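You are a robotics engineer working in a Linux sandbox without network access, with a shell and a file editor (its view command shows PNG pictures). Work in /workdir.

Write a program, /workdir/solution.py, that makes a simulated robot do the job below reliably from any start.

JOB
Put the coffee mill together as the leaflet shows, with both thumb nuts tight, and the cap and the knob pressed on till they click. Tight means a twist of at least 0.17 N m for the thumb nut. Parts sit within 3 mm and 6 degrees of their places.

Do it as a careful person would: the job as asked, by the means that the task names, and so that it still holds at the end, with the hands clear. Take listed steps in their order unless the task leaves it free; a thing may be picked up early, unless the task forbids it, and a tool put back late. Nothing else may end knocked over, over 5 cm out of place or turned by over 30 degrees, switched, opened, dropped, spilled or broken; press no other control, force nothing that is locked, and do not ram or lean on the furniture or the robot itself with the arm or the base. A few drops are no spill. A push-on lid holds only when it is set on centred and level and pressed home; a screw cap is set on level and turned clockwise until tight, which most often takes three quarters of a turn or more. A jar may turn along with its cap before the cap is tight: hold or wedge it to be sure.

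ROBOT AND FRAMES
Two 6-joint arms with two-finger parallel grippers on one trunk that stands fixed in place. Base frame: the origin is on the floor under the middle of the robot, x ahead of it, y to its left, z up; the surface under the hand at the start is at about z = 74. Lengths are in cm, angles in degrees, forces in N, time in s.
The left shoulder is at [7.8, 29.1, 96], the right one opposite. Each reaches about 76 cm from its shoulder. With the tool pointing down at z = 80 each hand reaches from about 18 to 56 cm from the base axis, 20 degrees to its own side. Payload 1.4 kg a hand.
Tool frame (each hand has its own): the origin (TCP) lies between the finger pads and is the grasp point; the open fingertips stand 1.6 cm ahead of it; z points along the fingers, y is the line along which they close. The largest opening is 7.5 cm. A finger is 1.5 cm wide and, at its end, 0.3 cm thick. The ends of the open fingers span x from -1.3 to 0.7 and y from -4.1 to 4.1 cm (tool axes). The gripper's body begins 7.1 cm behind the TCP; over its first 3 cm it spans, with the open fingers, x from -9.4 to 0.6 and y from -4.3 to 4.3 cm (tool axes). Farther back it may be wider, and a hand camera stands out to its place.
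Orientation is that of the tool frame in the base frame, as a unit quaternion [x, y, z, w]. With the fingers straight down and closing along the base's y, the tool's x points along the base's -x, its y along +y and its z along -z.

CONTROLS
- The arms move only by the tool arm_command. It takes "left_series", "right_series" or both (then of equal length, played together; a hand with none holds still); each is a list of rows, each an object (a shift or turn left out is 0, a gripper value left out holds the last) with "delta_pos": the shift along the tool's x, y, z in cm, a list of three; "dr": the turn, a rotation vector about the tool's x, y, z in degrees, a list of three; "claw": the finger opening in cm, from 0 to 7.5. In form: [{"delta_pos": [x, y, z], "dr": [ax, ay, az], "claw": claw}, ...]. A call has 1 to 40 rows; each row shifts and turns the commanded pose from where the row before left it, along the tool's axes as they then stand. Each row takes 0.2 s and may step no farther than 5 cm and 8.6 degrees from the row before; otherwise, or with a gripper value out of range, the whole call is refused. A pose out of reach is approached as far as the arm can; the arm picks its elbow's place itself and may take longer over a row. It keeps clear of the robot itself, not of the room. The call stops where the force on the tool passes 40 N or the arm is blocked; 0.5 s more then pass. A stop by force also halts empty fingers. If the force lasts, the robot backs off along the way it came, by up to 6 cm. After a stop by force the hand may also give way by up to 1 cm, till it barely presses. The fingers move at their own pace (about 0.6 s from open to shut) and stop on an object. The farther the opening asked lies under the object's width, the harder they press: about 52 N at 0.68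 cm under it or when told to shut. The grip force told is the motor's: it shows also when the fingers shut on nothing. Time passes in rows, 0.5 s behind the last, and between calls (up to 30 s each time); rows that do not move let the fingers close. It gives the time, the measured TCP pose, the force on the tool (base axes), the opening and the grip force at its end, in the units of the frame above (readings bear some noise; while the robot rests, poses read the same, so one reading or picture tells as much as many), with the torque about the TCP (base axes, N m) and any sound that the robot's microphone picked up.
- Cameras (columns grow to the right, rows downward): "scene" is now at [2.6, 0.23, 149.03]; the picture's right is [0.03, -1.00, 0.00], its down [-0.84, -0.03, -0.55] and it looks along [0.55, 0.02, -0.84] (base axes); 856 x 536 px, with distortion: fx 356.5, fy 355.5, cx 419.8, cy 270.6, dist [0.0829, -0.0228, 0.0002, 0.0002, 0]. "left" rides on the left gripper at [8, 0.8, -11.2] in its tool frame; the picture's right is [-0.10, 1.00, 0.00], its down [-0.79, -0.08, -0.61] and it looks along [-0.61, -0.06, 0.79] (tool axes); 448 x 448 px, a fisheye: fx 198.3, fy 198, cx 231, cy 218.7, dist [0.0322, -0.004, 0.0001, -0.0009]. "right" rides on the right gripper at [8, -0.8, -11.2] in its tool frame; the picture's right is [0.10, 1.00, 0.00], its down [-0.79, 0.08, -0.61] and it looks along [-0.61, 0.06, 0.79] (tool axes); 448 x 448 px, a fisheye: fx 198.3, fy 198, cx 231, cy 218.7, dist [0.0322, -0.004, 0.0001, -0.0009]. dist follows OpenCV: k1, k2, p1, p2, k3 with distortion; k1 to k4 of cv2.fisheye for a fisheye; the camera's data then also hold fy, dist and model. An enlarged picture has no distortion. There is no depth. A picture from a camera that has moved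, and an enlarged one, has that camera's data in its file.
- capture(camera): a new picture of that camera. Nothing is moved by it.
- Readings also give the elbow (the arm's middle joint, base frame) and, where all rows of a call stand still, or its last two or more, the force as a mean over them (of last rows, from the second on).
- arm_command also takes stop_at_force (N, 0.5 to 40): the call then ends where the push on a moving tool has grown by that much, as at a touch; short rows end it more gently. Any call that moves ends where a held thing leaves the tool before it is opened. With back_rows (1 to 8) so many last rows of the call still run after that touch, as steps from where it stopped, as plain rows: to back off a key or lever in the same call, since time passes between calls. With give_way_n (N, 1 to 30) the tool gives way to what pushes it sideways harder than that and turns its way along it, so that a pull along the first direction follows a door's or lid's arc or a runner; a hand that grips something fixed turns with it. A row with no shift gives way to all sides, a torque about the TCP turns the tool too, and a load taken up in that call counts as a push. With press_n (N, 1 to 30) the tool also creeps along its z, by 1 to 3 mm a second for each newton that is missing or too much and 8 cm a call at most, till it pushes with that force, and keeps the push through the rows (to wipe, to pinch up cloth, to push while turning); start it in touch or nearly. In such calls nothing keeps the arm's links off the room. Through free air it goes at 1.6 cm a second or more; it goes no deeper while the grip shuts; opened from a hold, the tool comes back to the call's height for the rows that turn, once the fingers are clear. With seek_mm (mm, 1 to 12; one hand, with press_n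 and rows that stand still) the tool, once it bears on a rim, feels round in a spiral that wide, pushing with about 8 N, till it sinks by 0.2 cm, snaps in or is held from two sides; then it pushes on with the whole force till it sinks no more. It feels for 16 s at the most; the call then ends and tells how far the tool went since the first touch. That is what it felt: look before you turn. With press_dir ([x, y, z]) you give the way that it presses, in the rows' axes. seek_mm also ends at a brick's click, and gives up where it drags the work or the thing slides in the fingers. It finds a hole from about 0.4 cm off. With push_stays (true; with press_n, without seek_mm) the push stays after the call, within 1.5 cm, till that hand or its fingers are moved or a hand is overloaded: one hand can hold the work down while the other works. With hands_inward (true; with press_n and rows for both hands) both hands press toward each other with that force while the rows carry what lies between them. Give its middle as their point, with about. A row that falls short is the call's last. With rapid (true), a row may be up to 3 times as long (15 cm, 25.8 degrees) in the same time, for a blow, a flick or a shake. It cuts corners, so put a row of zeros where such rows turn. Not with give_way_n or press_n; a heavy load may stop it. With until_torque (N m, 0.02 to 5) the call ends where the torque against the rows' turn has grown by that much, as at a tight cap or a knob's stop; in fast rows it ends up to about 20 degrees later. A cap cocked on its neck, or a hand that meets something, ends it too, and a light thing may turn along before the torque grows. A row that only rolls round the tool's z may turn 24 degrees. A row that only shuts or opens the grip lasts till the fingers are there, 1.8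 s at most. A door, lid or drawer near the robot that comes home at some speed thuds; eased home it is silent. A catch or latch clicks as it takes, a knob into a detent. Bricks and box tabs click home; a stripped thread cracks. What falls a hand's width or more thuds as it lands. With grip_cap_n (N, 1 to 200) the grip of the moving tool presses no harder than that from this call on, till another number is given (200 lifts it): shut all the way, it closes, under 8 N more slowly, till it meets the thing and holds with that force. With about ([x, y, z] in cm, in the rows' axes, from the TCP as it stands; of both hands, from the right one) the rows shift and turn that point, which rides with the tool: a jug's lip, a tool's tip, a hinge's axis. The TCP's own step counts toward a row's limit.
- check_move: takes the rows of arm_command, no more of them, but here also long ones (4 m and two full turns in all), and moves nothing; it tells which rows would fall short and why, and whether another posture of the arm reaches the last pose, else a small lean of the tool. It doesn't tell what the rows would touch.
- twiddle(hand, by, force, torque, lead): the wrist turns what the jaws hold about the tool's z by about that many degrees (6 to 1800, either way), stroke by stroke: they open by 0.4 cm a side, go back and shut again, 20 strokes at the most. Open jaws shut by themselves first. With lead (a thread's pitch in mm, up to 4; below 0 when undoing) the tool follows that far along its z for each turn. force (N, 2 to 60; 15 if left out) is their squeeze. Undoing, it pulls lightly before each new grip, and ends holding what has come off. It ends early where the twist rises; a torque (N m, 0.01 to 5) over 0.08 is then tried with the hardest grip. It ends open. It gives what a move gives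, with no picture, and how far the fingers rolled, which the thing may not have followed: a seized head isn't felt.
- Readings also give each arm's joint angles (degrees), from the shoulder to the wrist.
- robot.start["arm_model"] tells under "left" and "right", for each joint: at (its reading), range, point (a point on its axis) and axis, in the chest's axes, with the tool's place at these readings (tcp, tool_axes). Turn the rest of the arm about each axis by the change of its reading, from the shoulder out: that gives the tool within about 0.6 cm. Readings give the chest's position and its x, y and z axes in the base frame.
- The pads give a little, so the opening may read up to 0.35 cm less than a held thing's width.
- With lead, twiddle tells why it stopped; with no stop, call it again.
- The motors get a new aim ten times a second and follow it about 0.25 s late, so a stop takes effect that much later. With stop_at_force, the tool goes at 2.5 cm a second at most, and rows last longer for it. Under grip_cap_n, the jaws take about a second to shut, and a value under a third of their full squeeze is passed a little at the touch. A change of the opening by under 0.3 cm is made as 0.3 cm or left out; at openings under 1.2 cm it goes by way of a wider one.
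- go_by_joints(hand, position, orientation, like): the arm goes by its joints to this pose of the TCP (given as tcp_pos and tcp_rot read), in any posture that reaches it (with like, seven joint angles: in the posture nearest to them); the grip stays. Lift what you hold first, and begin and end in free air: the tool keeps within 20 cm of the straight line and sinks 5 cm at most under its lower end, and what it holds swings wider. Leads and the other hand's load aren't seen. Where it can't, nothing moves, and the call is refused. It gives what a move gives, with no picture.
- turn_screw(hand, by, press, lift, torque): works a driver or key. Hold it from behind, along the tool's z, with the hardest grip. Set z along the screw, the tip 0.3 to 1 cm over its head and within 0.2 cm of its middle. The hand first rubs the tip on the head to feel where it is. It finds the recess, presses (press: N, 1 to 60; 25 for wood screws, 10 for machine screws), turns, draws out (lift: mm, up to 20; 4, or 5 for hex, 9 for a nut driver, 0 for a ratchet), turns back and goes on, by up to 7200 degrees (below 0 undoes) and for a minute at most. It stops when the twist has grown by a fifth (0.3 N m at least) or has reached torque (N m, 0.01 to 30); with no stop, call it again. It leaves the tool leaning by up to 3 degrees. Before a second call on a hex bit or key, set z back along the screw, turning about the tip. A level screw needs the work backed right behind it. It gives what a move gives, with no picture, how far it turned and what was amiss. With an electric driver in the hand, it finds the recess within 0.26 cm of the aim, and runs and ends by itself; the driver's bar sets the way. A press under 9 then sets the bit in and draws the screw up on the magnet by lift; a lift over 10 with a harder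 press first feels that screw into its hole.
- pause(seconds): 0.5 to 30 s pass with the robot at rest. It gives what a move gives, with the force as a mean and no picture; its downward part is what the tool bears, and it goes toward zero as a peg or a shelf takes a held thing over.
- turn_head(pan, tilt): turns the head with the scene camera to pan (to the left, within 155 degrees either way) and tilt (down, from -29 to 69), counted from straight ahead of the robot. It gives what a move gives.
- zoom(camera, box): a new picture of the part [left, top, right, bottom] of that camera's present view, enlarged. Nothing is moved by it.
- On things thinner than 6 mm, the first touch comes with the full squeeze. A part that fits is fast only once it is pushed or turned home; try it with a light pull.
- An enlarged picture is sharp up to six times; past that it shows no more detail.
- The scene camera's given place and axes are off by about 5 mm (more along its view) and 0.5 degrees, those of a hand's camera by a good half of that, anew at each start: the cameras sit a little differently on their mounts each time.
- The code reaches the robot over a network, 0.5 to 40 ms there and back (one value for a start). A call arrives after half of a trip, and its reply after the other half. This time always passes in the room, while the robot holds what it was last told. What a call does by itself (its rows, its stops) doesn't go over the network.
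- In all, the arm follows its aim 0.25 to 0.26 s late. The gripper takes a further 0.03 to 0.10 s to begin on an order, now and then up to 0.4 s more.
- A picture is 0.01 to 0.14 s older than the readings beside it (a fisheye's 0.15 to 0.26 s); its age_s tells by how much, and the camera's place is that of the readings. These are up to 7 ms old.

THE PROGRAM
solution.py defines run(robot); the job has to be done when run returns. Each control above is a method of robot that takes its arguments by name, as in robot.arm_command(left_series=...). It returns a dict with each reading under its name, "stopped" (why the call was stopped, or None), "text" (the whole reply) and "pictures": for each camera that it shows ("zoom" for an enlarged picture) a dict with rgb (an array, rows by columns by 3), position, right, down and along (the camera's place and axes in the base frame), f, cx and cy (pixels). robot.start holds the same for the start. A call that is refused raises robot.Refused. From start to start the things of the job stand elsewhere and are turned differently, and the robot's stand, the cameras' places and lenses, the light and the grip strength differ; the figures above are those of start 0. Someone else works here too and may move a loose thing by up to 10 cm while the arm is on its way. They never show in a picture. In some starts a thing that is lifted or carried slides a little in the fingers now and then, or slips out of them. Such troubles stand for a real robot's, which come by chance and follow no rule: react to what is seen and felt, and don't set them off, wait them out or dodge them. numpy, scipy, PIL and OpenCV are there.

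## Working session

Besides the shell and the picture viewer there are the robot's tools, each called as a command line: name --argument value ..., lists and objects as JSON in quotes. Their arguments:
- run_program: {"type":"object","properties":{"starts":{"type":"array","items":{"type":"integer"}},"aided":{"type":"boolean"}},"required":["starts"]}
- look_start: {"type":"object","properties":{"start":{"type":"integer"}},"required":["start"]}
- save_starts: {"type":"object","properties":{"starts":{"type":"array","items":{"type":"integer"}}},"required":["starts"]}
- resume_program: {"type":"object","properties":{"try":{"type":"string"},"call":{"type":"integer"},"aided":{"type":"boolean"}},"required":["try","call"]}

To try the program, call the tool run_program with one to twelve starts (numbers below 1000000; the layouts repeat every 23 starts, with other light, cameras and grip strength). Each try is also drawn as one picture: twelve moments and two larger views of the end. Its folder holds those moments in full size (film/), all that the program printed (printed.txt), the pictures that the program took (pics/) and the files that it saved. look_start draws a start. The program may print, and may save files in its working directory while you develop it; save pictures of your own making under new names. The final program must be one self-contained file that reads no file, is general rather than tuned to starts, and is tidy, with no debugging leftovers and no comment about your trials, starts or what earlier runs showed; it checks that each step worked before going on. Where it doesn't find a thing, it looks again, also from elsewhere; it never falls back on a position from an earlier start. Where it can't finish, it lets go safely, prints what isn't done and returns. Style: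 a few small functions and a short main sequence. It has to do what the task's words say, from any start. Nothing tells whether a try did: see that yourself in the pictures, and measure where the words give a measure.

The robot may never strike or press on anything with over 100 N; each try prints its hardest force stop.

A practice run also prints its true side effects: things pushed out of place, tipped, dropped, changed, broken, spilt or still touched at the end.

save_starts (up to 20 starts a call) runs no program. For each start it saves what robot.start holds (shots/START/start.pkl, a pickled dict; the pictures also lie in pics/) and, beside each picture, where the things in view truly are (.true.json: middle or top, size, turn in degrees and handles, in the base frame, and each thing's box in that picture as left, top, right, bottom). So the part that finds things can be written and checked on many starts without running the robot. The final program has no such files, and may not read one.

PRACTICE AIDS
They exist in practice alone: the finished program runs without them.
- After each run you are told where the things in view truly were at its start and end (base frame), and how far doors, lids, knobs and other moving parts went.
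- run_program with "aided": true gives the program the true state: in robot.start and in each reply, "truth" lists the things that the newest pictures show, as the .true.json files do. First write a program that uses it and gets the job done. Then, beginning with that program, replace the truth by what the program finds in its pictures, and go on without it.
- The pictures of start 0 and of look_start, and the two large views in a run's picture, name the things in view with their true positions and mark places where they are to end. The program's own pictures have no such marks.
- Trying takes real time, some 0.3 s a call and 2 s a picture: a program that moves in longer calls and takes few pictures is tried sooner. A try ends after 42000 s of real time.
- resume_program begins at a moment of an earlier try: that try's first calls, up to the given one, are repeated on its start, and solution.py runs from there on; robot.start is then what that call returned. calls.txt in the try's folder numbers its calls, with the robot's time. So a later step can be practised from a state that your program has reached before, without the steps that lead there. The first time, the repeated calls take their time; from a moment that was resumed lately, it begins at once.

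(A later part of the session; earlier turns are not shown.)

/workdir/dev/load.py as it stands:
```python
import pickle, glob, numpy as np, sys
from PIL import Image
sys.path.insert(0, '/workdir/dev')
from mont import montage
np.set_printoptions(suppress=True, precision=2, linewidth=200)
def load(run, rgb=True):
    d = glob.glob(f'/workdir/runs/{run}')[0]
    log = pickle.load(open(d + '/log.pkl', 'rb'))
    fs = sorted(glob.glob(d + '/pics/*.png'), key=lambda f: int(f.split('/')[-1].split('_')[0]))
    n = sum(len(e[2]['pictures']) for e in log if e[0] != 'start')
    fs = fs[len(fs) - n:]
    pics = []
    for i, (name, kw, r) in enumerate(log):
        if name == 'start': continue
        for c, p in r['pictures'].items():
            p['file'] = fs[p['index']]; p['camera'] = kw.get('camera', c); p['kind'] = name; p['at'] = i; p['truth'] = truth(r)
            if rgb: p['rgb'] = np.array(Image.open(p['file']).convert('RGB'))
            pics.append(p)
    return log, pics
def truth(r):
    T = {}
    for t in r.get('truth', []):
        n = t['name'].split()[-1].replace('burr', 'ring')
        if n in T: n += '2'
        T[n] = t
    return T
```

```bash
cd /workdir; cat src/h_bench.py src/i_steps.py src/j_main.py
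```

```text
# ---------------------------------------------------------------- getting about, picking up and putting down

PARKED = {side: tool_pose(side, [swing, -35, 125, 55, 0, 0]) for side, swing in (("left", 80), ("right", -80))}
ON_TABLE = np.array([0.6, 0.6, 0.03, 0.1, 0.1, 4])


class Bench:
    """The two arms, and what is known of the mill, the loose parts and the things that are to stay."""

    def __init__(self, robot):
        self.robot, self.arms = robot, {side: Arm(robot, side) for side in SHOULDER}
        self.mill, self.loose, self.fixed, self.table = None, [], [], None

    @property
    def things(self):
        return [self.mill, *self.loose, *self.fixed] if self.mill else []

    def points(self, *left_out):
        return points_of(self.things, *left_out)

    def near(self, arm, thing=None):
        """The shapes that may hide a thing from an arm's camera."""
        return [shape for other in self.things if other is not thing and norm(gap(other.pose, arm.pose)[:2]) < 22
                for shape in other.shapes]

    def travel(self, arm, goal, claw=None, above=TABLE):
        hand = fingers(arm.width if claw is None else claw)
        if arm.load:
            own = corners(arm.load.model)
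            hand += posed(box(*zip(own.min(0), own.max(0))), arm.load.pose)
        path = route(arm.side, arm.angles, raised(arm.side, joints(arm.side, goal), hand, above), hand, self.points())
        if arm.play(np.r_[path, path[-1:], path[-1:]] + arm.sag, claw=claw)["stopped"]:
            raise Trouble(f"the {arm.side} arm met something on its way")

    def park(self, *arms):
        for arm in arms:
            if norm(gap(arm.pose, PARKED[arm.side])[:3]) > 4:
                self.travel(arm, PARKED[arm.side])

    def use(self, side):
        """One arm, with the other one out of its way."""
        self.park(*(arm for arm in self.arms.values() if arm.side != side))
        return self.arms[side]

    def watch_mill(self, arm):
        focus = corners(self.mill.shapes)
        if arm.pose[2, 3] > TABLE + DECK and self.mill.parts:
            focus = focus[focus[:, 2] > TABLE + DECK - 2]
        arm.watch(self.mill, self.near(arm, self.mill), focus)

    def view_mill(self, arm, aside=0, lean=20, reach=50):
        self.travel(arm, viewpoint(arm.side, top_of(self.mill), aside, lean, reach), claw=7.5)
        self.watch_mill(arm)

    def approach(self, arm, pose, claw=None):
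        """Brings the tool to a pose in the mill's frame, and looks at the mill from above it first."""
        arm.expect(ON_TABLE * [0.5, 0.5, 1, 1, 1, 0.3])
        for level in top_of(self.mill)[2] + 1.5, TABLE:
            if norm(gap(arm.pose, self.mill.pose @ pose)[:3]) > 2:
                self.travel(arm, self.mill.pose @ pose, claw, level)
                self.watch_mill(arm)
                claw = None
        if claw is not None:
            arm.grip(claw)


def top_of(thing):
    return np.r_[place(thing.pose)[:2], thing.points[:, 2].max()]


def reach_for(bench, arm, thing, grip, claw, height):
    """Brings the hand to a height over its grip on a thing that stands on the table, by two looks at the thing."""
    bench.travel(arm, shift(z=height + 3) @ thing.pose @ grip.pose, claw)
    arm.expect(ON_TABLE + np.array([0, 0, 0, 1, 1, 0]) * (thing.kind == "shaft"))
    arm.watch(thing, bench.near(arm, thing), corners(thing.shapes))
    arm.settle(shift(z=height) @ thing.pose @ grip.pose, 0.2)
    arm.watch(thing, bench.near(arm, thing), corners(thing.shapes))
    if norm(gap(arm.pose, thing.pose @ grip.pose)[:2]) > 0.25:
        arm.ease(shift(z=height) @ thing.pose @ grip.pose)


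def reach_down(arm, thing, grip):
    arm.ease(thing.pose @ grip.pose)
    if norm(gap(arm.pose, thing.pose @ grip.pose)[:3]) > 0.45:
        raise Trouble(f"the fingers did not get down to the {thing.kind}")


def pick_up(bench, arm, thing, grip):
    reach_for(bench, arm, thing, grip, opening(grip), hover(thing.kind, grip))
    with arm.leaving(np.array([0, 0, 2.5])):
        reach_down(arm, thing, grip)
        held = inv(arm.pose) @ thing.pose
        arm.grip(0)
        if arm.width < 0.03 or abs(arm.width + 0.15 - grip.width) > 0.4:
            raise Trouble(f"the fingers did not close on the {thing.kind}")
        bench.loose.remove(thing)
        arm.load = Thing(thing.kind, held)
    arm.see_load(bench.near(arm))


def put_down(bench, arm, spot):
    def tool(height):
        return shift(z=height) @ spot @ inv(arm.load.pose)

    bench.travel(arm, tool(3.5))
    arm.see_load(bench.near(arm))
    arm.settle(tool(1), 0.25)
    with arm.leaving(np.array([0, 0, 4])):
        arm.ease(tool(-0.2))
        bench.loose.append(Thing(arm.load.kind, spot))
        arm.let_go()


def stop_over(bench, thing, site, barred=()):
    """Moves a part to a spot from which it can go onto a mill at the site; first, if need be, a part in its way."""
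    others, seat = [other for other in bench.things if other is not thing], SEATS[thing.kind]
    if not pickable(thing, others):
        for other in bench.loose:
            if pickable(other, bench.things) and pickable(thing, [rest for rest in others if rest is not other]):
                return stop_over(bench, other, site, barred)
        raise Trouble(f"no arm can pick up the {thing.kind}")
    ways = ways_in(thing.kind, site @ seated(seat.base).pose, open_places(bench.mill, thing.kind))
    spot, (side, grip, _) = plan_stopover(thing, ways, others, mill_before(thing.kind, site), barred, bench.table)
    pick_up(bench, bench.use(side), thing, grip)
    put_down(bench, bench.arms[side], spot)


# ---------------------------------------------------------------- setting the case where the arms can work on it


def learn_arms(bench):
    """Learns each arm's offsets from three looks at the case."""
    for side in SHOULDER:
        arm = bench.use(side)
        bench.travel(arm, viewpoint(side, top_of(bench.mill), 0, 10, 30), claw=7.5)
        arm.find_fingers()
        arm.expect(ON_TABLE)
        for view in (0, 10, 30), (-30, 20, 55), (30, 30, 55):
            bench.view_mill(arm, *view)


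def clear_site(bench, site):
    """Takes away the parts that the case would push along, or that the mill would put out of reach."""
    case, moves = bench.mill, not at_site(bench.mill, site)
    track = [Thing("case", pose) for pose in slide_way(case.pose, site)[::4]]
    for thing in [thing for thing in bench.loose if thing.kind != "shaft"]:
        in_way = moves and swept(case, place(site)[:2], thing) < 1.5
        if (in_way or not pickable(thing, [mill_before(thing.kind, site)])) and pickable(thing, bench.things):
            stop_over(bench, thing, site, track)


def at_site(case, site):
    return norm(gap(case.pose, site) * [1, 1, 0, 0, 0, 0.3]) < 1.2


def set_case(bench):
    """Slides the case to its site, with the fingers spread in its bore."""
    case, site = bench.mill, choose_site(bench.mill, bench.loose, bench.fixed, bench.table)
    clear_site(bench, site)
    for _ in range(7):
        if at_site(case, site):
            return
        side, grip, way = plan_slide(case, site, bench.points(case))
        arm = bench.use(side)
        reach_for(bench, arm, case, grip, 0.5, 3)
        with arm.leaving(np.array([0, 0, 3])):
            reach_down(arm, case, grip)
            arm.grip(4.5)
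            arm.follow(way @ grip.pose, force=(0, 0, 5))
            arm.play(shaken([arm.posture(way[-1] @ grip.pose, (0, 0, 5))] * 6, 1.5, 0))
            slid = arm.pose @ inv(grip.pose)
            case.pose = standing(*place(slid)[:2], yaw(slid))
            arm.follow([arm.pose])
        arm.expect(ON_TABLE)
        bench.watch_mill(arm)
    raise Trouble("the case does not follow the hand")


# ---------------------------------------------------------------- fitting the parts

SPOTS = np.mgrid[-0.45:0.46:0.03, -0.45:0.46:0.03].reshape(2, -1).T


def feel_for_hole(arm, tool, where, twist):
    """Pecks at the likeliest spots, one after the other, till the load sinks in."""
    level, odds = where()[2], np.exp(-0.5 * (norm(SPOTS - where()[:2] / 2, axis=1) / 0.15)**2)
    for k in range(14):
        odds *= 1 - 0.9 * np.exp(-0.5 * (norm(SPOTS - where()[:2], axis=1) / 0.07)**2)
        down = [arm.posture(tool(*SPOTS[odds.argmax()], level + height, twist * (k % 3 - 1) * (k > 2)))
                for height in (*np.linspace(0.3, 0.05, 8), -0.2, -0.5, *[-0.55] * 7)]
        up = arm.posture(tool(*where()[:2], level + 0.5))
        arm.play([up, up] + shaken(down[:8], 1, 0.2) + down[8:10] + shaken(down[10:], 0.7, 0))
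        if where()[2] < level - 0.25:
            return
    raise Trouble(f"the {arm.load.kind} does not go on")


def slide_home(arm, home, axes, seat):
    """Slides the load down the z of the axes to its home in short steps; where it is held up, it feels for the hole."""
    def tool(x, y, z, twist=0):
        return shift(*axes @ [x, y, z]) @ home @ turn(z=twist) @ inv(arm.load.pose)

    def where():
        return gap(home, arm.pose @ arm.load.pose)[:3] @ axes

    aside = np.zeros(2)
    for _ in range(15):
        aim = max(where()[2] - min(0.55 + seat.way / 4, 2), -0.15)
        arm.ease(tool(*aside, aim))
        if where()[2] > aim + 0.55:
            feel_for_hole(arm, tool, where, seat.twist)
            aside = where()[:2]
        elif aim < 0:
            return
    raise Trouble(f"the {arm.load.kind} does not go home")


def check_seated(bench, arm, part, tilting=0.5):
    """Looks whether a part sits on the mill where it should, and gives its pose there."""
    rest = Thing("case", bench.mill.pose, [other for other in bench.mill.parts if other is not part])
    thing = Thing(part.kind, rest.pose @ part.pose)
    seen = arm.see(thing, [0.1, 0.1, 0.1, tilting, tilting, 2], rest.shapes + arm.hand(), corners(thing.shapes))
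    sight = place(seen) - place(arm.pose @ arm.mount)
    if norm(np.cross(gap(thing.pose, seen)[:3], sight / norm(sight))) > 0.35 or tilt(inv(thing.pose) @ seen) > 10:
        raise Trouble(f"the {part.kind} does not sit right")
    return inv(rest.pose) @ seen


def put_on(bench, arm, home):
    """Fits the load to the mill; its home is given in the mill's frame."""
    mill, part, seat = bench.mill, Thing(arm.load.kind, home), SEATS[arm.load.kind]

    def tool(distance):
        return seat.before(distance) @ part.pose @ inv(arm.load.pose)

    bench.approach(arm, tool(seat.way + 2.5))
    arm.settle(mill.pose @ tool(seat.way + 1), 0.2)
    arm.see_load(mill.shapes)
    bench.watch_mill(arm)
    if part.kind == "knob":
        crank = mill.part("crank")
        seen = check_seated(bench, arm, crank, 2)
        part.pose, crank.pose = seen @ inv(crank.pose) @ part.pose, seen
    arm.settle(mill.pose @ tool(seat.way + 0.3))
    axes = (mill.pose @ seat.axes)[:3, :3]
    with arm.leaving(1.5 * axes[:, 2]):
        slide_home(arm, mill.pose @ part.pose, axes, seat)
        arm.let_go()
        part.pose = shift(z=-seat.drop) @ part.pose
        mill.parts.append(part)
    seen = check_seated(bench, arm, part, 3 if part.kind == "crank" else 0.5)
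    if part.kind == "crank":
        part.pose = seen


def fit(bench, kind, count=1):
    """Brings a loose part to its seat, by a stop on the table if one arm cannot do that in one grip."""
    mill = bench.mill
    if sum(part.kind == kind for part in mill.parts) >= count:
        return
    base = mill.part("crank") if kind == "knob" else seated(SEATS[kind].base)
    ways = ways_in(kind, base.pose, open_places(mill, kind))
    for least in ENOUGH, 2, 2, 2:
        things = [thing for thing in bench.loose if thing.kind == kind]
        for thing in things:
            plan = plan_carry(thing, mill.pose @ ways, bench.points(thing), least)
            if plan:
                side, grip, k = plan
                pick_up(bench, bench.use(side), thing, grip)
                return put_on(bench, bench.arms[side], ways[k, 0])
        stop_over(bench, things[0], mill.pose)
    raise Trouble(f"no arm can bring the {kind} to its place")


# ---------------------------------------------------------------- making the parts fast

TIGHT, NUT_HOME = 0.25, 10.06


def wrench(arm, poses, idle):
    """Turns on through the poses one by one, bearing down, till the twist is TIGHT over the idle one. Gives the twists."""
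    twists = []
    for pose, before in zip(poses, idle):
        twists.append(arm.follow([pose], force=(0, 0, -5))[arm.side + "_wrist_torque"][2])
        if twists[-1] - before > TIGHT:
            break
    return twists


def tighten(bench):
    """Screws the last nut down, stroke by stroke."""
    mill, nut = bench.mill, bench.mill.part("nut")
    stud = turn(z=bearing(place(nut.pose)) - 45) @ shift(5, 5, NUT_HOME + 0.05)
    lengths = np.array([stroke_lengths(side, mill.pose @ stud) for side in SHOULDER])
    side, lean, first = np.unravel_index(lengths.argmax(), lengths.shape)
    stroke = np.array([stud @ turn(z=-angle) @ STROKES[lean, first] for angle in np.arange(0, lengths.max() + 1, 7)])
    arm, up = bench.use(list(SHOULDER)[side]), shift(z=2.2)
    bench.approach(arm, up @ stroke[len(stroke) // 2], claw=3.3)
    for way in stroke[len(stroke) // 2:], stroke[::-1]:
        arm.follow(up @ mill.pose @ way)
        bench.watch_mill(arm)
    arm.settle(up @ mill.pose @ stroke[0], 0.15)
    with arm.leaving(np.array([0, 0, 1])):
        arm.ease(mill.pose @ stroke[0])
        screw_down(arm, mill.pose @ stroke)
    nut.pose = shift(*place(nut.pose)[:2], NUT_HOME)
    arm.expect(ON_TABLE)
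    bench.watch_mill(arm)
    check_seated(bench, arm, nut)


def screw_down(arm, stroke):
    idle = None
    for _ in range(600 // len(stroke)):
        arm.grip(0)
        if not 1.9 < arm.width < 2.6:
            raise Trouble("the fingers did not close on the nut")
        if idle is None:
            idle = np.resize(wrench(arm, stroke, [0.1] * len(stroke)), len(stroke))
        elif arm.follow(stroke, force=(0, 0, -2), until_torque=0.12)["stopped"]:
            got = np.argmin([norm(gap(arm.pose, pose)[3:]) for pose in stroke])
            twists = wrench(arm, stroke[got:], idle[got:])
            if twists[-1] - idle[got + len(twists) - 1] > TIGHT:
                return arm.follow([arm.pose])
        arm.follow([*stroke[::-1], stroke[0]], claw=3.3)
    raise Trouble("the nut does not get tight")


def press_cap(bench):
    """Presses on top of the cap with the shut fingers, harder and harder till it snaps."""
    mill, top = bench.mill, corners(bench.mill.part("cap").shapes)[:, 2].max()
    ways = np.array([[hand_pose((0, 0, top + height), heading, lean) @ shift(-0.626) for height in (-0.1, 0.4, 2)]
                     for heading in ROUND for lean in (20, 28, 35, 41)])
    arm, (touch, close, above) = choose_way(bench, ways, 0.3)
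    bench.approach(arm, above, claw=0.25)
    arm.settle(mill.pose @ above, 0.2)
    bench.watch_mill(arm)
    arm.settle(mill.pose @ close)
    arm.heard.clear()
    with arm.leaving(np.array([0, 0, 2.5])):
        arm.ease(mill.pose @ touch)
        start = arm.pose
        for force in range(3, 37, 3):
            arm.follow([start] * 2, force=(0, 0, -force))
            if arm.heard & CLICKS:
                return
    raise Trouble("the cap did not click")


CLICKS = {"snap", "click"}


def choose_way(bench, ways, width):
    """The arm for, and the best of, some ways that are given in the mill's frame."""
    choice = best_way(bench.mill.pose @ ways, width, bench.points(bench.mill), 1)
    if not choice:
        raise Trouble("no arm gets at the mill")
    return bench.use(choice[0]), ways[choice[1]]


def press_knob(bench):
    """Pinches the knob and the crank together; a push from above would lever the cap off."""
    mill, crank = bench.mill, bench.mill.part("crank")
    level = seated("crank").pose @ turn(z=yaw(crank.pose))
    arm, (pinch, before) = choose_way(bench, level @ PINCHES, 7)
    bench.approach(arm, before, claw=7.2)
    arm.settle(mill.pose @ before, 0.15)
    arm.heard.clear()
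    with arm.leaving(-arm.pose[:3, 2]):
        arm.ease(mill.pose @ pinch)
        for force in 6, 12, 18, 25, 35, 50:
            arm.grip(0, force)
            if arm.heard & CLICKS:
                break
        if abs(arm.width - 4.25) > 0.3:
            raise Trouble("the knob did not go home")
        if abs(yaw(crank.pose)) > 1.5:
            arm.move(mill.pose @ turn(z=-yaw(crank.pose)) @ pinch, 0.2)
        arm.grip(7.2)


def shut_drawer(bench):
    """Pushes the drawer home by its knob."""
    mill, drawer = bench.mill, bench.mill.part("drawer")
    arm, (shut, before) = choose_way(bench, PUSHES, 0.4)
    bench.approach(arm, before, claw=0.4)
    arm.settle(mill.pose @ before, 0.15)
    with arm.leaving(carry(turn(z=yaw(mill.pose)), (0, -0.5, 0.3))):
        arm.ease(mill.pose @ shift(y=0.5) @ shut)
        drawer.pose = shift(0, SHUT, drawer.pose[2, 3])
    bench.watch_mill(arm)
    check_seated(bench, arm, drawer)


# ---------------------------------------------------------------- the job

STEPS = [
    ("looking the case over", learn_arms), ("setting the case within reach", set_case),
    ("the shaft", fit, "shaft"), ("the ring burr", fit, "ring"), ("the hopper", fit, "hopper"),
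    ("the first nut", fit, "nut"), ("tightening it", tighten), ("the second nut", fit, "nut", 2), ("tightening it", tighten),
    ("the lid", fit, "lid"), ("the spacer", fit, "spacer"), ("the crank", fit, "crank"),
    ("the cap", fit, "cap"), ("pressing it on", press_cap), ("the knob", fit, "knob"), ("pressing it on", press_knob),
    ("the drawer", fit, "drawer"), ("shutting it", shut_drawer),
]


def attempt(bench, step, *details):
    """Does a step; after trouble it empties the hands, looks at the table anew and tries again."""
    for again in range(1):
        try:
            if again or not bench.mill:
                bench.park(*bench.arms.values())
                survey(bench)
            step(bench, *details)
            return True
        except Trouble as trouble:
            print("Trouble:", trouble)
    return False


def run(robot):
    bench = Bench(robot)
    for k, (_, *step) in enumerate(STEPS):
        if not attempt(bench, *step):
            print("Not done:", ", ".join(name for name, *_ in STEPS[k:]))
            break
    bench.park(*bench.arms.values())
```

```bash
cd /workdir; cat dev/mk.py dev/debug.py dev/stub.py dev/t17.py dev/t14.py dev/ed.py dev/dry.sh
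```

```text
"""mk.py [final] [stub] [stop=K] [resume=RUN:K] [extra=file]: builds solution.py"""
import sys, glob, pickle, base64, zlib
o = dict((a.split('=') + [1])[:2] for a in sys.argv[1:])
s = ''.join(open(f).read() for f in sorted(glob.glob('/workdir/src/[a-z]_*.py')))
if 'final' not in o:
    if 'stub' in o: s += '\n' + open('/workdir/dev/stub.py').read()
    s += '\n' + open('/workdir/dev/debug.py').read() + f"\nSTOP = {o.get('stop', 99)}\nRESUME = None\n"
    if 'resume' in o:
        run, k = o['resume'].split(':'); st = pickle.load(open(glob.glob(f'/workdir/runs/{run}*')[0] + '/states.pkl', 'rb'))[int(k)]
        s += f"RESUME = {k}, pickle.loads(zlib.decompress(base64.b64decode({base64.b64encode(zlib.compress(pickle.dumps(st)))!r})))\n"; print('resume at call', st['call'])
    if 'extra' in o: s += open(o['extra']).read()
open('/workdir/solution.py', 'w').write(s); compile(s, 'solution', 'exec')
# ---- dev only: logging wrappers
import pickle, time, traceback, base64, sys, zlib
np.set_printoptions(suppress=True, precision=2, linewidth=250, floatmode='fixed')
LOG = []
def say(*a):
    LOG.append(f'[{REC.ncalls()} {REC.t:.0f}s] ' + ' '.join(str(x) for x in a))
class Rec:
    def __init__(s, robot):
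        s.robot, s.start, s.Refused, s.log, s.npic, s.truth, s.t, s.base = robot, robot.start, robot.Refused, [], 0, {}, 0, 0
        s.keep('start', {}, robot.start)
    def keep(s, name, kw, r):
        e = {k: v for k, v in r.items() if k != 'pictures'}; s.t = r.get('t', s.t)
        e['pictures'] = {c: {k: v for k, v in p.items() if k != 'rgb'} for c, p in r['pictures'].items()}
        if name != 'start':
            for p in e['pictures'].values():
                p['index'] = s.npic; s.npic += 1
        if r['pictures']: s.last = r.get('truth', [])
        s.log.append((name, kw, e))
        skip = ('t: ', 'tcp_', 'contact_force', 'wrist_torque', 'grip_width', 'grip_force', 'joint angles', 'elbow', 'chest', 'head pan', 'joints allow', 'mean force')
        if name in ('arm_command', 'go_by_joints'):
            for l in r['text'].split('\n'):
                if l and not any(k in l[:26] for k in skip): say('  >>', l[:170])
    def __getattr__(s, name):
        def call(**kw):
            r = getattr(s.robot, name)(**kw); s.keep(name, kw, r); return r
        return call
    def note(s, what, **kw): s.log.append(('note', dict(what=what, **kw), {'pictures': {}}))
    def ncalls(s): return s.base + sum(1 for e in s.log if e[0] not in ('note', 'start'))
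def true_things():
    out = []
    for t in REC.last:
        n = t['name'].split()[-1].replace('burr', 'ring')
        if n not in MODEL or n == 'leaflet': continue
        T = shift(*t['centre'][:2], t['foot_top_z'][0]) @ turn(z=t['yaw'])
        th = Thing(n, T @ shift(-4.2) if n == 'crank' else T @ turn(z=45) if n == 'hopper' else T); th.tilt = t.get('tilt'); out.append(th)
    return out
def plain(t): return (t.kind, t.pose.copy(), [plain(p) for p in t.parts])
def unplain(t): return Thing(t[0], t[1], [unplain(p) for p in t[2]])
def wrap_fn(name, before=None, after=None, owner=None):
    f = getattr(owner, name) if owner else globals()[name]
    def g(*a, **k):
        if before: before(*a, **k)
        r = f(*a, **k)
        if after: after(r, *a, **k)
        return r
    setattr(owner, name, g) if owner else globals().__setitem__(name, g)
LAST = {}
wrap_fn('refine', after=lambda r, model, pose, pictures, spread, others=(), *a, **k: LAST.update(fit=r, pic=pictures[0], others=others, model=model))
def show():
    pic, fit = LAST['pic'], LAST['fit']; im = (255 * (pic.rgb / 255.)**0.7).astype(np.uint8).copy()
    for u in pic.trace(LAST['model'], fit.pose, LAST['others'], 6)[0]: cv2.circle(im, tuple(np.round(u * 16).astype(int)), 9, (0, 255, 0), -1, cv2.LINE_AA, 4)
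    cv2.imwrite(f'v{REC.ncalls():04d}.jpg', im[::-1, ::-1, ::-1], [cv2.IMWRITE_JPEG_QUALITY, 90])
_see = Arm.see
def see(arm, thing, spread, *a, **k):
    try: return _see(arm, thing, spread, *a, **k)
    finally:
        fit = LAST['fit']; show(); who = sys._getframe(1).f_code.co_name
        REC.note('see', side=arm.side, who=who, thing=plain(thing), fit=fit.pose, share=fit.share, cam=LAST['pic'].pose, tool=arm.pose, width=arm.width, load=arm.load and plain(arm.load), things=[plain(t) for t in BENCH.things], spread=np.array(spread), offsets=arm.offsets.copy())
        say(f'  {who} {arm.side[0]} {thing.kind} {fit.share:.2f}', gap(thing.pose, fit.pose), 'off', arm.offsets if who == 'watch' else '')
Arm.see = see
wrap_fn('find_fingers', after=lambda r, a: (show(), say('fingers', a.side, round(LAST['fit'].share, 2), place(a.mount))), owner=Arm)
wrap_fn('ease', after=lambda r, a, goal: say('    ease', sys._getframe(2).f_code.co_name, gap(goal, a.pose)), owner=Arm)
wrap_fn('grip', after=lambda r, a, *w: say('    grip', w, a.width), owner=Arm)
wrap_fn('pick_up', before=lambda b, a, t, g: say('pick', a.side, t.kind, place(t.pose), 'lean', round(180 - tilt(t.pose @ g.pose)), 'w', g.width, 'q', joints(a.side, t.pose @ g.pose).round()))
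wrap_fn('put_down', before=lambda b, a, s: say('put down', place(s), round(yaw(s))))
wrap_fn('choose_site', after=lambda r, *a: say('site', place(r), round(yaw(r))))
wrap_fn('feel_for_hole', before=lambda a, tool, where, *x: say('  FEEL at', where()), after=lambda r, a, tool, where, *x: say('  found at', where()))
wrap_fn('wrench', after=lambda r, a, *x: say('  wrench', np.array(r), a.width))
def tell_truth(*a):
    th = true_things(); case = [t for t in th if t.kind == 'case']
    if case: say('  TRUE case', gap(BENCH.mill.pose, case[0].pose)[[0, 1, 2, 5]], *[f'{t.kind}{place(inv(case[0].pose) @ t.pose).round(1).tolist()}y{yaw(inv(case[0].pose) @ t.pose):.0f}t{t.tilt}' for t in th if t.kind != 'case' and (t.tilt or norm(gap(t.pose, case[0].pose)[:2]) < 9.5)])
wrap_fn('check_seated', after=tell_truth)
def state(bench):
    return dict(call=REC.ncalls(), bench={k: v for k, v in vars(bench).items() if k not in ('robot', 'arms', 'mill', 'loose', 'fixed', 'table')}, mill=plain(bench.mill), loose=[plain(t) for t in bench.loose], fixed=[plain(t) for t in bench.fixed], table=vars(bench.table),
                arms={s: {k: v for k, v in vars(a).items() if k not in ('robot', 'reply', 'load')} for s, a in bench.arms.items()},
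                lens={c: {k: (v if k != 'rgb' else v.shape) for k, v in p.items()} for c, p in REC.start['pictures'].items()})
_attempt, _run, _print, COUNT = attempt, run, print, [0]
def print(*a): say('PRINT', *a); _print(f'[{REC.ncalls()} step {COUNT[0] - 1}]', *a)
def attempt(bench, *step):
    global BENCH
    BENCH = bench; k = COUNT[0]; COUNT[0] += 1
    if RESUME and k < RESUME[0] or k > STOP: return True
    if RESUME and k == RESUME[0]:
        st = RESUME[1]; vars(bench).update(st['bench']); bench.mill, bench.loose, bench.fixed = unplain(st['mill']), [*map(unplain, st['loose'])], [*map(unplain, st['fixed'])]
        bench.table = Table.__new__(Table); vars(bench.table).update(st['table'])
        for s, a in bench.arms.items(): vars(a).update(st['arms'][s])
    say('STEP', k, STEPS[k][0])
    if bench.mill: STATES[k] = state(bench)
    return _attempt(bench, *step)
STATES = {}
def run(robot):
    global REC
    REC = Rec(robot); t0 = time.time()
    if RESUME:
        REC.base = RESUME[1]['call']; REC.start['pictures'] = {c: dict(p, rgb=np.zeros(p['rgb'], np.uint8)) for c, p in RESUME[1]['lens'].items()}
    try: _run(REC)
    except Exception: print(traceback.format_exc()[-900:])
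    finally:
        pickle.dump(REC.log, open('log.pkl', 'wb')); pickle.dump(STATES, open('states.pkl', 'wb')); open('log.txt', 'w').write('\n'.join(LOG) + '\n')
        _print('real', round(time.time() - t0), 'cpu', round(time.process_time()), 'pics', REC.npic, 'feels', sum('FEEL' in l for l in LOG))
# ---- dev only: survey from the truth
LEAF={(56,3):(74,-2,19),(62,0):(75.3,4.3,6),(55,1):(75.5,1.6,7.5),(42,5):(70.4,-15.7,-38),(54,-11):(68.9,-16.8,-1),(42,-28):(66,-26,-6),(58,-2):(71.3,-8.2,0),(51,12):(70,4,8),(55,-4):(69.7,13.1,-5.6),(52,-21):(58.2,-34.9,-35),(57,-24):(70,20,3),(44,-28):(66,-1,5),(56,16):(68,0,0)}
class Table:
    def __init__(s,things,wide=False): s.e=ConvexHull(np.vstack([t.points[:,:2] for t in things]+[[(33,-45),(33,35),(60,-45),(60,35)]]*wide)).equations
    def margin(s,p): return 2-(np.asarray(p)@s.e[:,:2].T+s.e[:,2]).max(-1)
def survey(b):
    b.robot.capture(camera='scene'); th = true_things(); rg = np.random.default_rng(1)
    case = [t for t in th if t.kind == 'case'][0]; key = min(LEAF, key=lambda k: norm(place(case.pose)[:2] - k))
    if not b.mill:
        b.mill = case; shaft = [t for t in th if t.kind == 'shaft'][0]
        b.fixed = [Thing('holder', shift(z=-1) @ shaft.pose), Thing('leaflet', standing(*LEAF[key]))]; b.table = Table(th, abs(LEAF[key][2]) < 30)
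    b.mill.pose = case.pose
    b.loose = [t for t in th if t.kind in SEATS and norm(gap(t.pose, case.pose)[:2]) > 9]
from t14 import *
import lay
SETS=[(s,side,*data(s,side)) for s in (4,2,6,7) for side in SHOULDER]
SIG=dict(off=[3]*6,case=[.04,.04,.03,.02,.02,.3],cam=[.05]*3+[.3]*3,shift=[3]*3,tilt=[1,1],grav=[1e-3,.3,.3,1,2,3],lash=[1e-3,.5,.5,.5,.5,.5],scale=[.02]*6,link=[.5,.5],focal=[.01],tool=[.5]*3+[1]*3,seen=[.3]*3+[1]*3)
IDX={}; n=0
for k,v in SIG.items(): IDX[k]=np.arange(n,n+len(v)); n+=len(v)
ALL=np.concatenate(list(SIG.values())); W=np.array([.06]*3+[.15]*3)
def res(x,side,C,D,G):
    p={k:(x*ALL)[i] for k,i in IDX.items()}; r=[]; lay.UPPER_ARM,lay.FOREARM=26.4+p['link'][0],25.224+p['link'][1]
    B=shift(*SHOULDER[side]); B=nudged(B,np.r_[p['shift'],p['tilt'],0])@inv(B); t=p['cam']+p['tool']; E=shift(*t[:3])@turn(*t[3:]); CC=nudged(C,p['case'])
    for (q,rel),g in zip(D,G):
        d=q-[0,30,90,30,0,0]; rel=nudged(rel,np.r_[(place(rel)-[8,0,-11.2])*p['focal'],0,0,0])
        r.append(gap(B@tool_pose(side,q+p['off']+p['grav']*g+p['lash']*np.tanh(g/.03)+p['scale']*d)@E@rel@shift(z=7),CC@shift(z=7)))
    lay.UPPER_ARM,lay.FOREARM=26.4,25.224
    return (np.array(r)/W).ravel()
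LIN=[]
for s,side,C,D in SETS:
    G=[grav(side,q) for q,_ in D]; x=np.zeros(n); own=np.r_[IDX['off'],IDX['shift']]
    for it in range(3):
        r=res(x,side,C,D,G); J=np.array([(res(x+1e-3*e,side,C,D,G)-r)*1e3 for e in np.eye(n)]).T
        if it<2: x[own]-=np.linalg.lstsq(J[:,own],r)[0]
    LIN.append((J,r-J@x))
def joint(own,common,show=False):
    o=np.concatenate([IDX[k] for k in ('off case cam shift '+own).split()]); c=np.concatenate([np.zeros(0,int)]+[IDX[k] for k in common.split()])
    A=np.c_[block_diag(*[J[:,o] for J,_ in LIN]),np.vstack([J[:,c] for J,_ in LIN])]; b=np.concatenate([r for _,r in LIN])
    H=A.T@A+np.eye(A.shape[1]); x=-np.linalg.solve(H,A.T@b); r=A@x+b; full=np.zeros(n); full[c]=x[len(x)-len(c):]
    print(own,'|',common,'cost',round(r@r+x@x),'evid',round(r@r+x@x+np.linalg.slogdet(H)[1]),np.sqrt((r.reshape(-1,6)**2).mean(0))*W,*[f'{k}{(full*ALL)[IDX[k]].round(3).tolist()}' for k in common.split()])
    if show:
        for i,(s,side,_,_) in enumerate(SETS):
            full=np.zeros(n); full[o]=x[i*len(o):(i+1)*len(o)]; p=full*ALL; q=joints(side,hand_pose(SHOULDER[side]+[40,0,-12],0,0))
            print('  ',s,side[0],*[f'{k}{p[IDX[k]].round(3 if k in("focal","scale") else 1).tolist()}' for k in ('off shift cam '+own).split()],'tcp err',(jacobian(side,q)@p[:6])[:3]+p[IDX['shift']])
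for own,common in (('',''),('','tilt'),('','grav'),('','scale'),('','tilt grav'),('','tilt grav lash'),('','tilt grav scale'),('','tilt grav link'),('','tilt grav focal'),('','tilt grav tool'),('tilt','tilt grav'),('focal','tilt grav'),('scale','tilt grav'),('link','tilt grav'),('grav','tilt grav')): joint(own,common)
joint('focal tilt','tilt grav',True)
from lay import *
from scipy.optimize import least_squares
def data(s,side):
    log=pickle.load(open(f'/workdir/runs/025_start{s}/log.pkl','rb')); C=[t for t in layout(s) if t.kind=='case'][0].pose
    N=[e[1] for e in log if e[0]=='note' and e[1]['side']==side and e[1]['share']>.68]
    return C,[(joints(side,n['tool'],1)-n['offsets'],inv(n['tool'])@n['fit']) for n in N]
def grav(side,q):
    F=joint_frames(side,q); ax=np.array([f[:3,k] for f,k in zip(F,(2,1,1,1,0,2))]); t=np.zeros(6)
    for j,p,m in ((1,(0,0,13),1.2),(2,(0,0,13),1.),(3,(0,0,5),.45),(4,(0,0,2),.4),(5,(2,0,6),.8)):
        c=carry(F[j],p)
        for i in range(j+1): t[i]+=np.cross(c-place(F[i]),[0,0,-m*9.81/100])@ax[i]
    return t
def fit(s,side,use,show=False):
    C,D=data(s,side); G=[grav(side,q) for q,_ in D]
    sig=np.r_[[3]*6,[.06,.06,.03,.02,.02,.3],np.array([.5]*3+[3]*3)*('tool' in use)+np.array([.05]*3+[.3]*3),np.array([1,1,1,4,8,10])*('grav' in use),np.ones(6)*('lash' in use),np.array([.5]*3+[1]*3)*('base' in use),np.ones(6)*.02*('scale' in use)]
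    def res(x):
        p=x*sig; r=[]
        for (q,rel),g in zip(D,G):
            B=shift(*SHOULDER[side]); B=nudged(B,p[30:36])@inv(B)
            T=B@tool_pose(side,q+p[:6]+p[18:24]*g+p[24:30]*np.tanh(g/.03)+p[36:]*(q-[0,30,90,30,0,0]))@shift(*p[12:15])@turn(*p[15:18])
            r.append(gap(T,nudged(C,p[6:12])@inv(rel)))
        return np.array(r)
    act=sig>0
    def full(y): x=np.zeros(len(sig)); x[act]=y; return x
    o=least_squares(lambda y:np.r_[(res(full(y))/[.06,.06,.06,.15,.15,.15]).ravel(),y],np.zeros(act.sum()),max_nfev=6)
    r=res(full(o.x)); p=full(o.x)*sig
    print(s,side[0],len(D),use,'rms',np.sqrt((r**2).mean(0)),'off',p[:6],*[(k,p[i:i+6].round(2).tolist()) for k,i in (('tool',12),('grav',18),('lash',24),('base',30),('scale',36)) if k in use])
    if show:
        for (q,_),x in zip(D,r): print(q.round(),x)
if __name__=='__main__':
  for s,side in ((4,'left'),(4,'right'),(2,'left')):
    for use in ('','tool','grav','lash','base','scale'): fit(s,side,use)
def sub(f,a,b):
    import glob
    f=glob.glob(f'/workdir/src/{f}*.py')[0] if '/' not in f else f
    s=open(f).read(); assert s.count(a)==1,(f,a,s.count(a)); open(f,'w').write(s.replace(a,b))
def redef(f,start,end,new):
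    import glob
    f=glob.glob(f'/workdir/src/{f}*.py')[0] if '/' not in f else f
    s=open(f).read(); a=s.index(start); b=s.index(end,a+1) if end else len(s); open(f,'w').write(s[:a]+new+s[b:])
#!/bin/bash
# dry.sh 'layouts' 'seeds'
cd /workdir/dev; export OMP_NUM_THREADS=1
(timeout 570 python fake.py "list($1)[::2]" "$2" > o1.txt 2>&1 &  timeout 570 python fake.py "list($1)[1::2]" "$2" > o2.txt 2>&1; wait); cat o1.txt o2.txt | cut -c1-300
```

```bash
cd /workdir/dev; export OMP_NUM_THREADS=1; timeout 500 python t17.py 2>&1 | cut -c1-260 | sed -n '1,5p;11p;16,25p'; cat fake.py lay.py; grep -n "side" ../src/*.py | wc -l
```

```text
 |  cost 2984 evid 3764 [0.1  0.11 0.09 0.24 0.27 0.18]
 | tilt cost 2510 evid 3304 [0.09 0.11 0.07 0.23 0.26 0.17] tilt[-0.006, -0.701]
 | grav cost 2543 evid 3360 [0.09 0.11 0.08 0.22 0.25 0.18] grav[-0.0, 0.057, 0.011, 0.24, 0.279, 0.002]
 | scale cost 2566 evid 3393 [0.08 0.11 0.08 0.23 0.25 0.18] scale[-0.002, 0.001, -0.006, -0.006, -0.002, -0.0]
 | tilt grav cost 1970 evid 2801 [0.08 0.1  0.05 0.19 0.23 0.17] tilt[0.001, -0.867] grav[-0.0, 0.053, -0.005, 0.304, 0.731, 0.2]
tilt | tilt grav cost 1797 evid 2695 [0.08 0.1  0.04 0.18 0.21 0.16] tilt[0.051, -0.793] grav[-0.0, 0.052, -0.001, 0.299, 0.741, 0.183]
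focal tilt | tilt grav cost 1732 evid 2661 [0.08 0.1  0.04 0.18 0.22 0.16] tilt[0.059, -0.786] grav[-0.0, 0.044, -0.001, 0.288, 0.775, 0.152]
   4 l off[-0.1, 0.1, -0.6, -6.3, 0.2, 0.8] shift[-3.1, 0.4, 0.6] cam[0.1, 0.0, 0.1, 0.1, -0.2, -0.1] focal[0.009] tilt[-0.2, 0.5] tcp err [-0.19  0.36  0.31]
   4 r off[-0.3, 0.4, 0.7, -1.8, -0.3, 3.0] shift[-0.6, -0.1, 0.1] cam[0.0, 0.0, -0.1, -0.1, 0.2, -0.0] focal[0.002] tilt[-0.1, -0.7] tcp err [-0.31  0.04 -0.56]
   2 l off[1.6, -0.1, 0.5, 1.1, 4.6, -1.2] shift[0.4, 0.3, -0.1] cam[0.0, 0.0, -0.1, 0.1, -0.1, -0.0] focal[0.001] tilt[0.2, -0.1] tcp err [-0.3  -0.03 -0.15]
   2 r off[0.9, -0.4, 0.1, 4.3, 1.4, 1.0] shift[1.8, -0.3, -0.3] cam[-0.0, 0.0, -0.0, -0.1, -0.1, -0.0] focal[0.0] tilt[-0.1, 0.3] tcp err [-0.03  0.    0.22]
   6 l off[1.1, -0.2, 0.4, 1.6, 2.5, -2.7] shift[0.5, 0.1, -0.2] cam[0.0, 0.0, -0.0, -0.0, -0.3, -0.1] focal[0.001] tilt[0.2, -0.1] tcp err [-0.31 -0.04 -0.06]
   6 r off[0.1, 0.4, 0.7, -0.6, -1.4, -0.9] shift[0.1, -0.5, -0.0] cam[-0.0, -0.0, -0.1, 0.1, -0.2, -0.0] focal[0.001] tilt[-0.1, -0.6] tcp err [-0.06 -0.1  -0.57]
   7 l off[0.1, -0.2, 0.3, -1.1, 0.8, 0.5] shift[-0.5, 0.0, -0.1] cam[-0.0, -0.0, -0.0, -0.1, 0.0, 0.0] focal[0.001] tilt[-0.0, 0.0] tcp err [-0.13 -0.06 -0.11]
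   7 r off[0.6, -0.0, 1.0, 3.2, 1.4, 1.8] shift[1.6, -0.1, -0.1] cam[0.0, -0.0, -0.1, -0.1, -0.2, 0.0] focal[0.005] tilt[0.1, -0.2] tcp err [-0.3   0.04 -0.17]
# offline dry run of the whole program on a kinematic robot
from lay import *
import lay, collections
LEAF={0:(74,-2,19),1:(75.3,4.3,6),2:(75.5,1.6,7.5),3:(70.4,-15.7,-38),4:(68.9,-16.8,-1),5:(66,-26,-6),6:(71.3,-8.2,0),7:(70,4,8),8:(69.7,13.1,-5.6),9:(58.2,-34.9,-35),10:(70,20,3),11:(66,-1,5),12:(68,0,0)}
START=pickle.load(open(glob.glob('/workdir/shots/*/start.pkl')[0],'rb'))
class Fake:
    class Refused(Exception): pass
    def __init__(s):
        s.start=START; s.t=0; s.calls=0; s.pics=0; s.P={}; s.w={}
        for side in SHOULDER:
            P=shift(*START[side+'_tcp_pos']); P[:3,:3]=Rotation.from_quat(START[side+'_tcp_rot']).as_matrix(); s.P[side]=P; s.w[side]=7.5
        s.strokes=0; s.notes=[]
    def go_by_joints(s,**kw): raise s.Refused
    def arm_command(s,**kw):
        side='left' if 'left_series' in kw else 'right'; s.calls+=1
        fr=sys._getframe(); names={}
        while fr: names[fr.f_code.co_name]=fr; fr=fr.f_back
        for r in kw[side+'_series']:
            assert norm(r.get('delta_pos',0))<=5 and norm(r.get('dr',0))<=8.6
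            s.P[side]=s.P[side]@shift(*r.get('delta_pos',(0,0,0)))@turn(*r.get('dr',(0,0,0))); s.t+=.2
            q=joints(side,s.P[side])
            if min((q-LOWEST).min(),(HIGHEST-q).min())<-.5: s.notes.append(('limit',q.round().tolist(),list(names)[1:5]))
            if 'claw' in r:
                s.t+=.4; s.w[side]=r['claw']
                if r['claw']==0: s.w[side]=names['pick_up'].f_locals['grip'].width-.15 if 'pick_up' in names else 4.3 if 'press_knob' in names else 2.13
        s.t+=.5; rep=dict(text='heard: snap',stopped=None)
        if 'screw_down' not in names: s.strokes=0
        if 'until_torque' in kw:
            s.strokes+=7*(len(kw[side+'_series'])-2); rep['stopped']=s.strokes>2200
        for d in SHOULDER: rep.update({d+'_tcp_pos':place(s.P[d]),d+'_tcp_rot':Rotation.from_matrix(s.P[d][:3,:3]).as_quat(),d+'_grip_width':s.w[d],d+'_wrist_torque':[0,0,.4*(s.strokes>2200)]})
        return rep
def see(self,thing,*a): self.robot.pics+=1; return thing.pose
lay.STIFFNESS=STIFFNESS*1e3; Arm.see=see; Arm.find_fingers=lambda s:None
def jitter(th,seed):
    rg=np.random.default_rng(seed); tab=Hull([t for t in th if t.kind!='leaflet'])
    for t in th:
        if t.kind in('leaflet','shaft'): continue
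        oth=KDTree(points_of([o for o in th if o.kind!='shaft'],t)[:,:2]); r=3 if t.kind=='case' else 5 if t.kind=='holder' else 9
        for _ in range(60):
            P=standing(*(place(t.pose)[:2]+rg.normal(0,r,2)),rg.uniform(0,360)); pts=carry(P,SURFACE[t.kind])[:,:2]
            if tab.margin(pts).min()>0 and oth.query(pts)[0].min()>3.5: t.pose=P; break
    [t for t in th if t.kind=='shaft'][0].pose=shift(z=1)@[t for t in th if t.kind=='holder'][0].pose
def dry(s,seed=0,verbose=True):
    th=layout(s)+[Thing('leaflet',standing(*LEAF[s]))]; tab=Hull(th[:-1],s not in (3,9)); R=Fake(); log=[]
    if seed: jitter(th,seed*100+s)
    def survey(b):
        b.mill=[t for t in th if t.kind=='case'][0]; b.fixed=[t for t in th if t.kind in('holder','leaflet')]; b.loose=[t for t in th if t.kind in SEATS]; b.table=tab; R.b=b
    lay.survey=survey; pu,pd,ps=pick_up,put_down,plan_slide
    def pu2(b,a,t,g): log.append(a.side[0].upper()+t.kind+('*' if g.dislike>=25 else '')); pu(b,a,t,g)
    def pd2(b,a,sp): log[-1]+='>'; pd(b,a,sp)
    def ps2(*a): r=ps(*a); log.append(r[0][0].upper()+'slide'); return r
    lay.pick_up,lay.put_down,lay.plan_slide=pu2,pd2,ps2; t=time.time()
    lay.print=lambda *a: log.append('!!'+' '.join(map(str,a))[:70])
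    run(R); m=R.b.mill.pose
    lay.pick_up,lay.put_down,lay.plan_slide=pu,pd,ps
    print(s,seed,place(m)[:2].round(),round(yaw(m)),' '.join(log),f'| sim {R.t:.0f} calls {R.calls} pics {R.pics} cpu {time.time()-t:.0f}',R.notes[:1],flush=True)
    return R
if __name__=='__main__':
    for seed in eval(sys.argv[2]):
        for s in eval(sys.argv[1]): dry(s,seed)
import sys,glob,time,json
sys.path.insert(0,'/workdir/dev')
from load import *
for f in sorted(glob.glob('/workdir/src/[a-z]_*.py')): exec(compile(open(f).read(),f,'exec'))
def true_pose(n, t):
    T = shift(*t['centre'][:2], t['foot_top_z'][0]) @ turn(z=t['yaw'])
    return T @ shift(-4.2) if n == 'crank' else T @ turn(z=45) if n == 'hopper' else T
def layout(s):
    log,pics=load(f'005_start{s}' if s else '010_start0',False); T={}
    for e in (log if s else log[:6]): T.update(truth(e[2]))
    if 'holder' not in T: T['holder']=dict(T['shaft'],foot_top_z=[74,76])
    return [Thing(n.strip('2'),true_pose(n.strip('2'),t)) for n,t in T.items() if n!='leaflet']
class Hull:
    def __init__(s,things,wide=False): s.e=ConvexHull(np.vstack([t.points[:,:2] for t in things]+[[(33,-45),(33,35),(60,-45),(60,35)]]*wide)).equations
    def margin(s,p): return 2-(np.asarray(p)@s.e[:,:2].T+s.e[:,2]).max(-1)
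117
```

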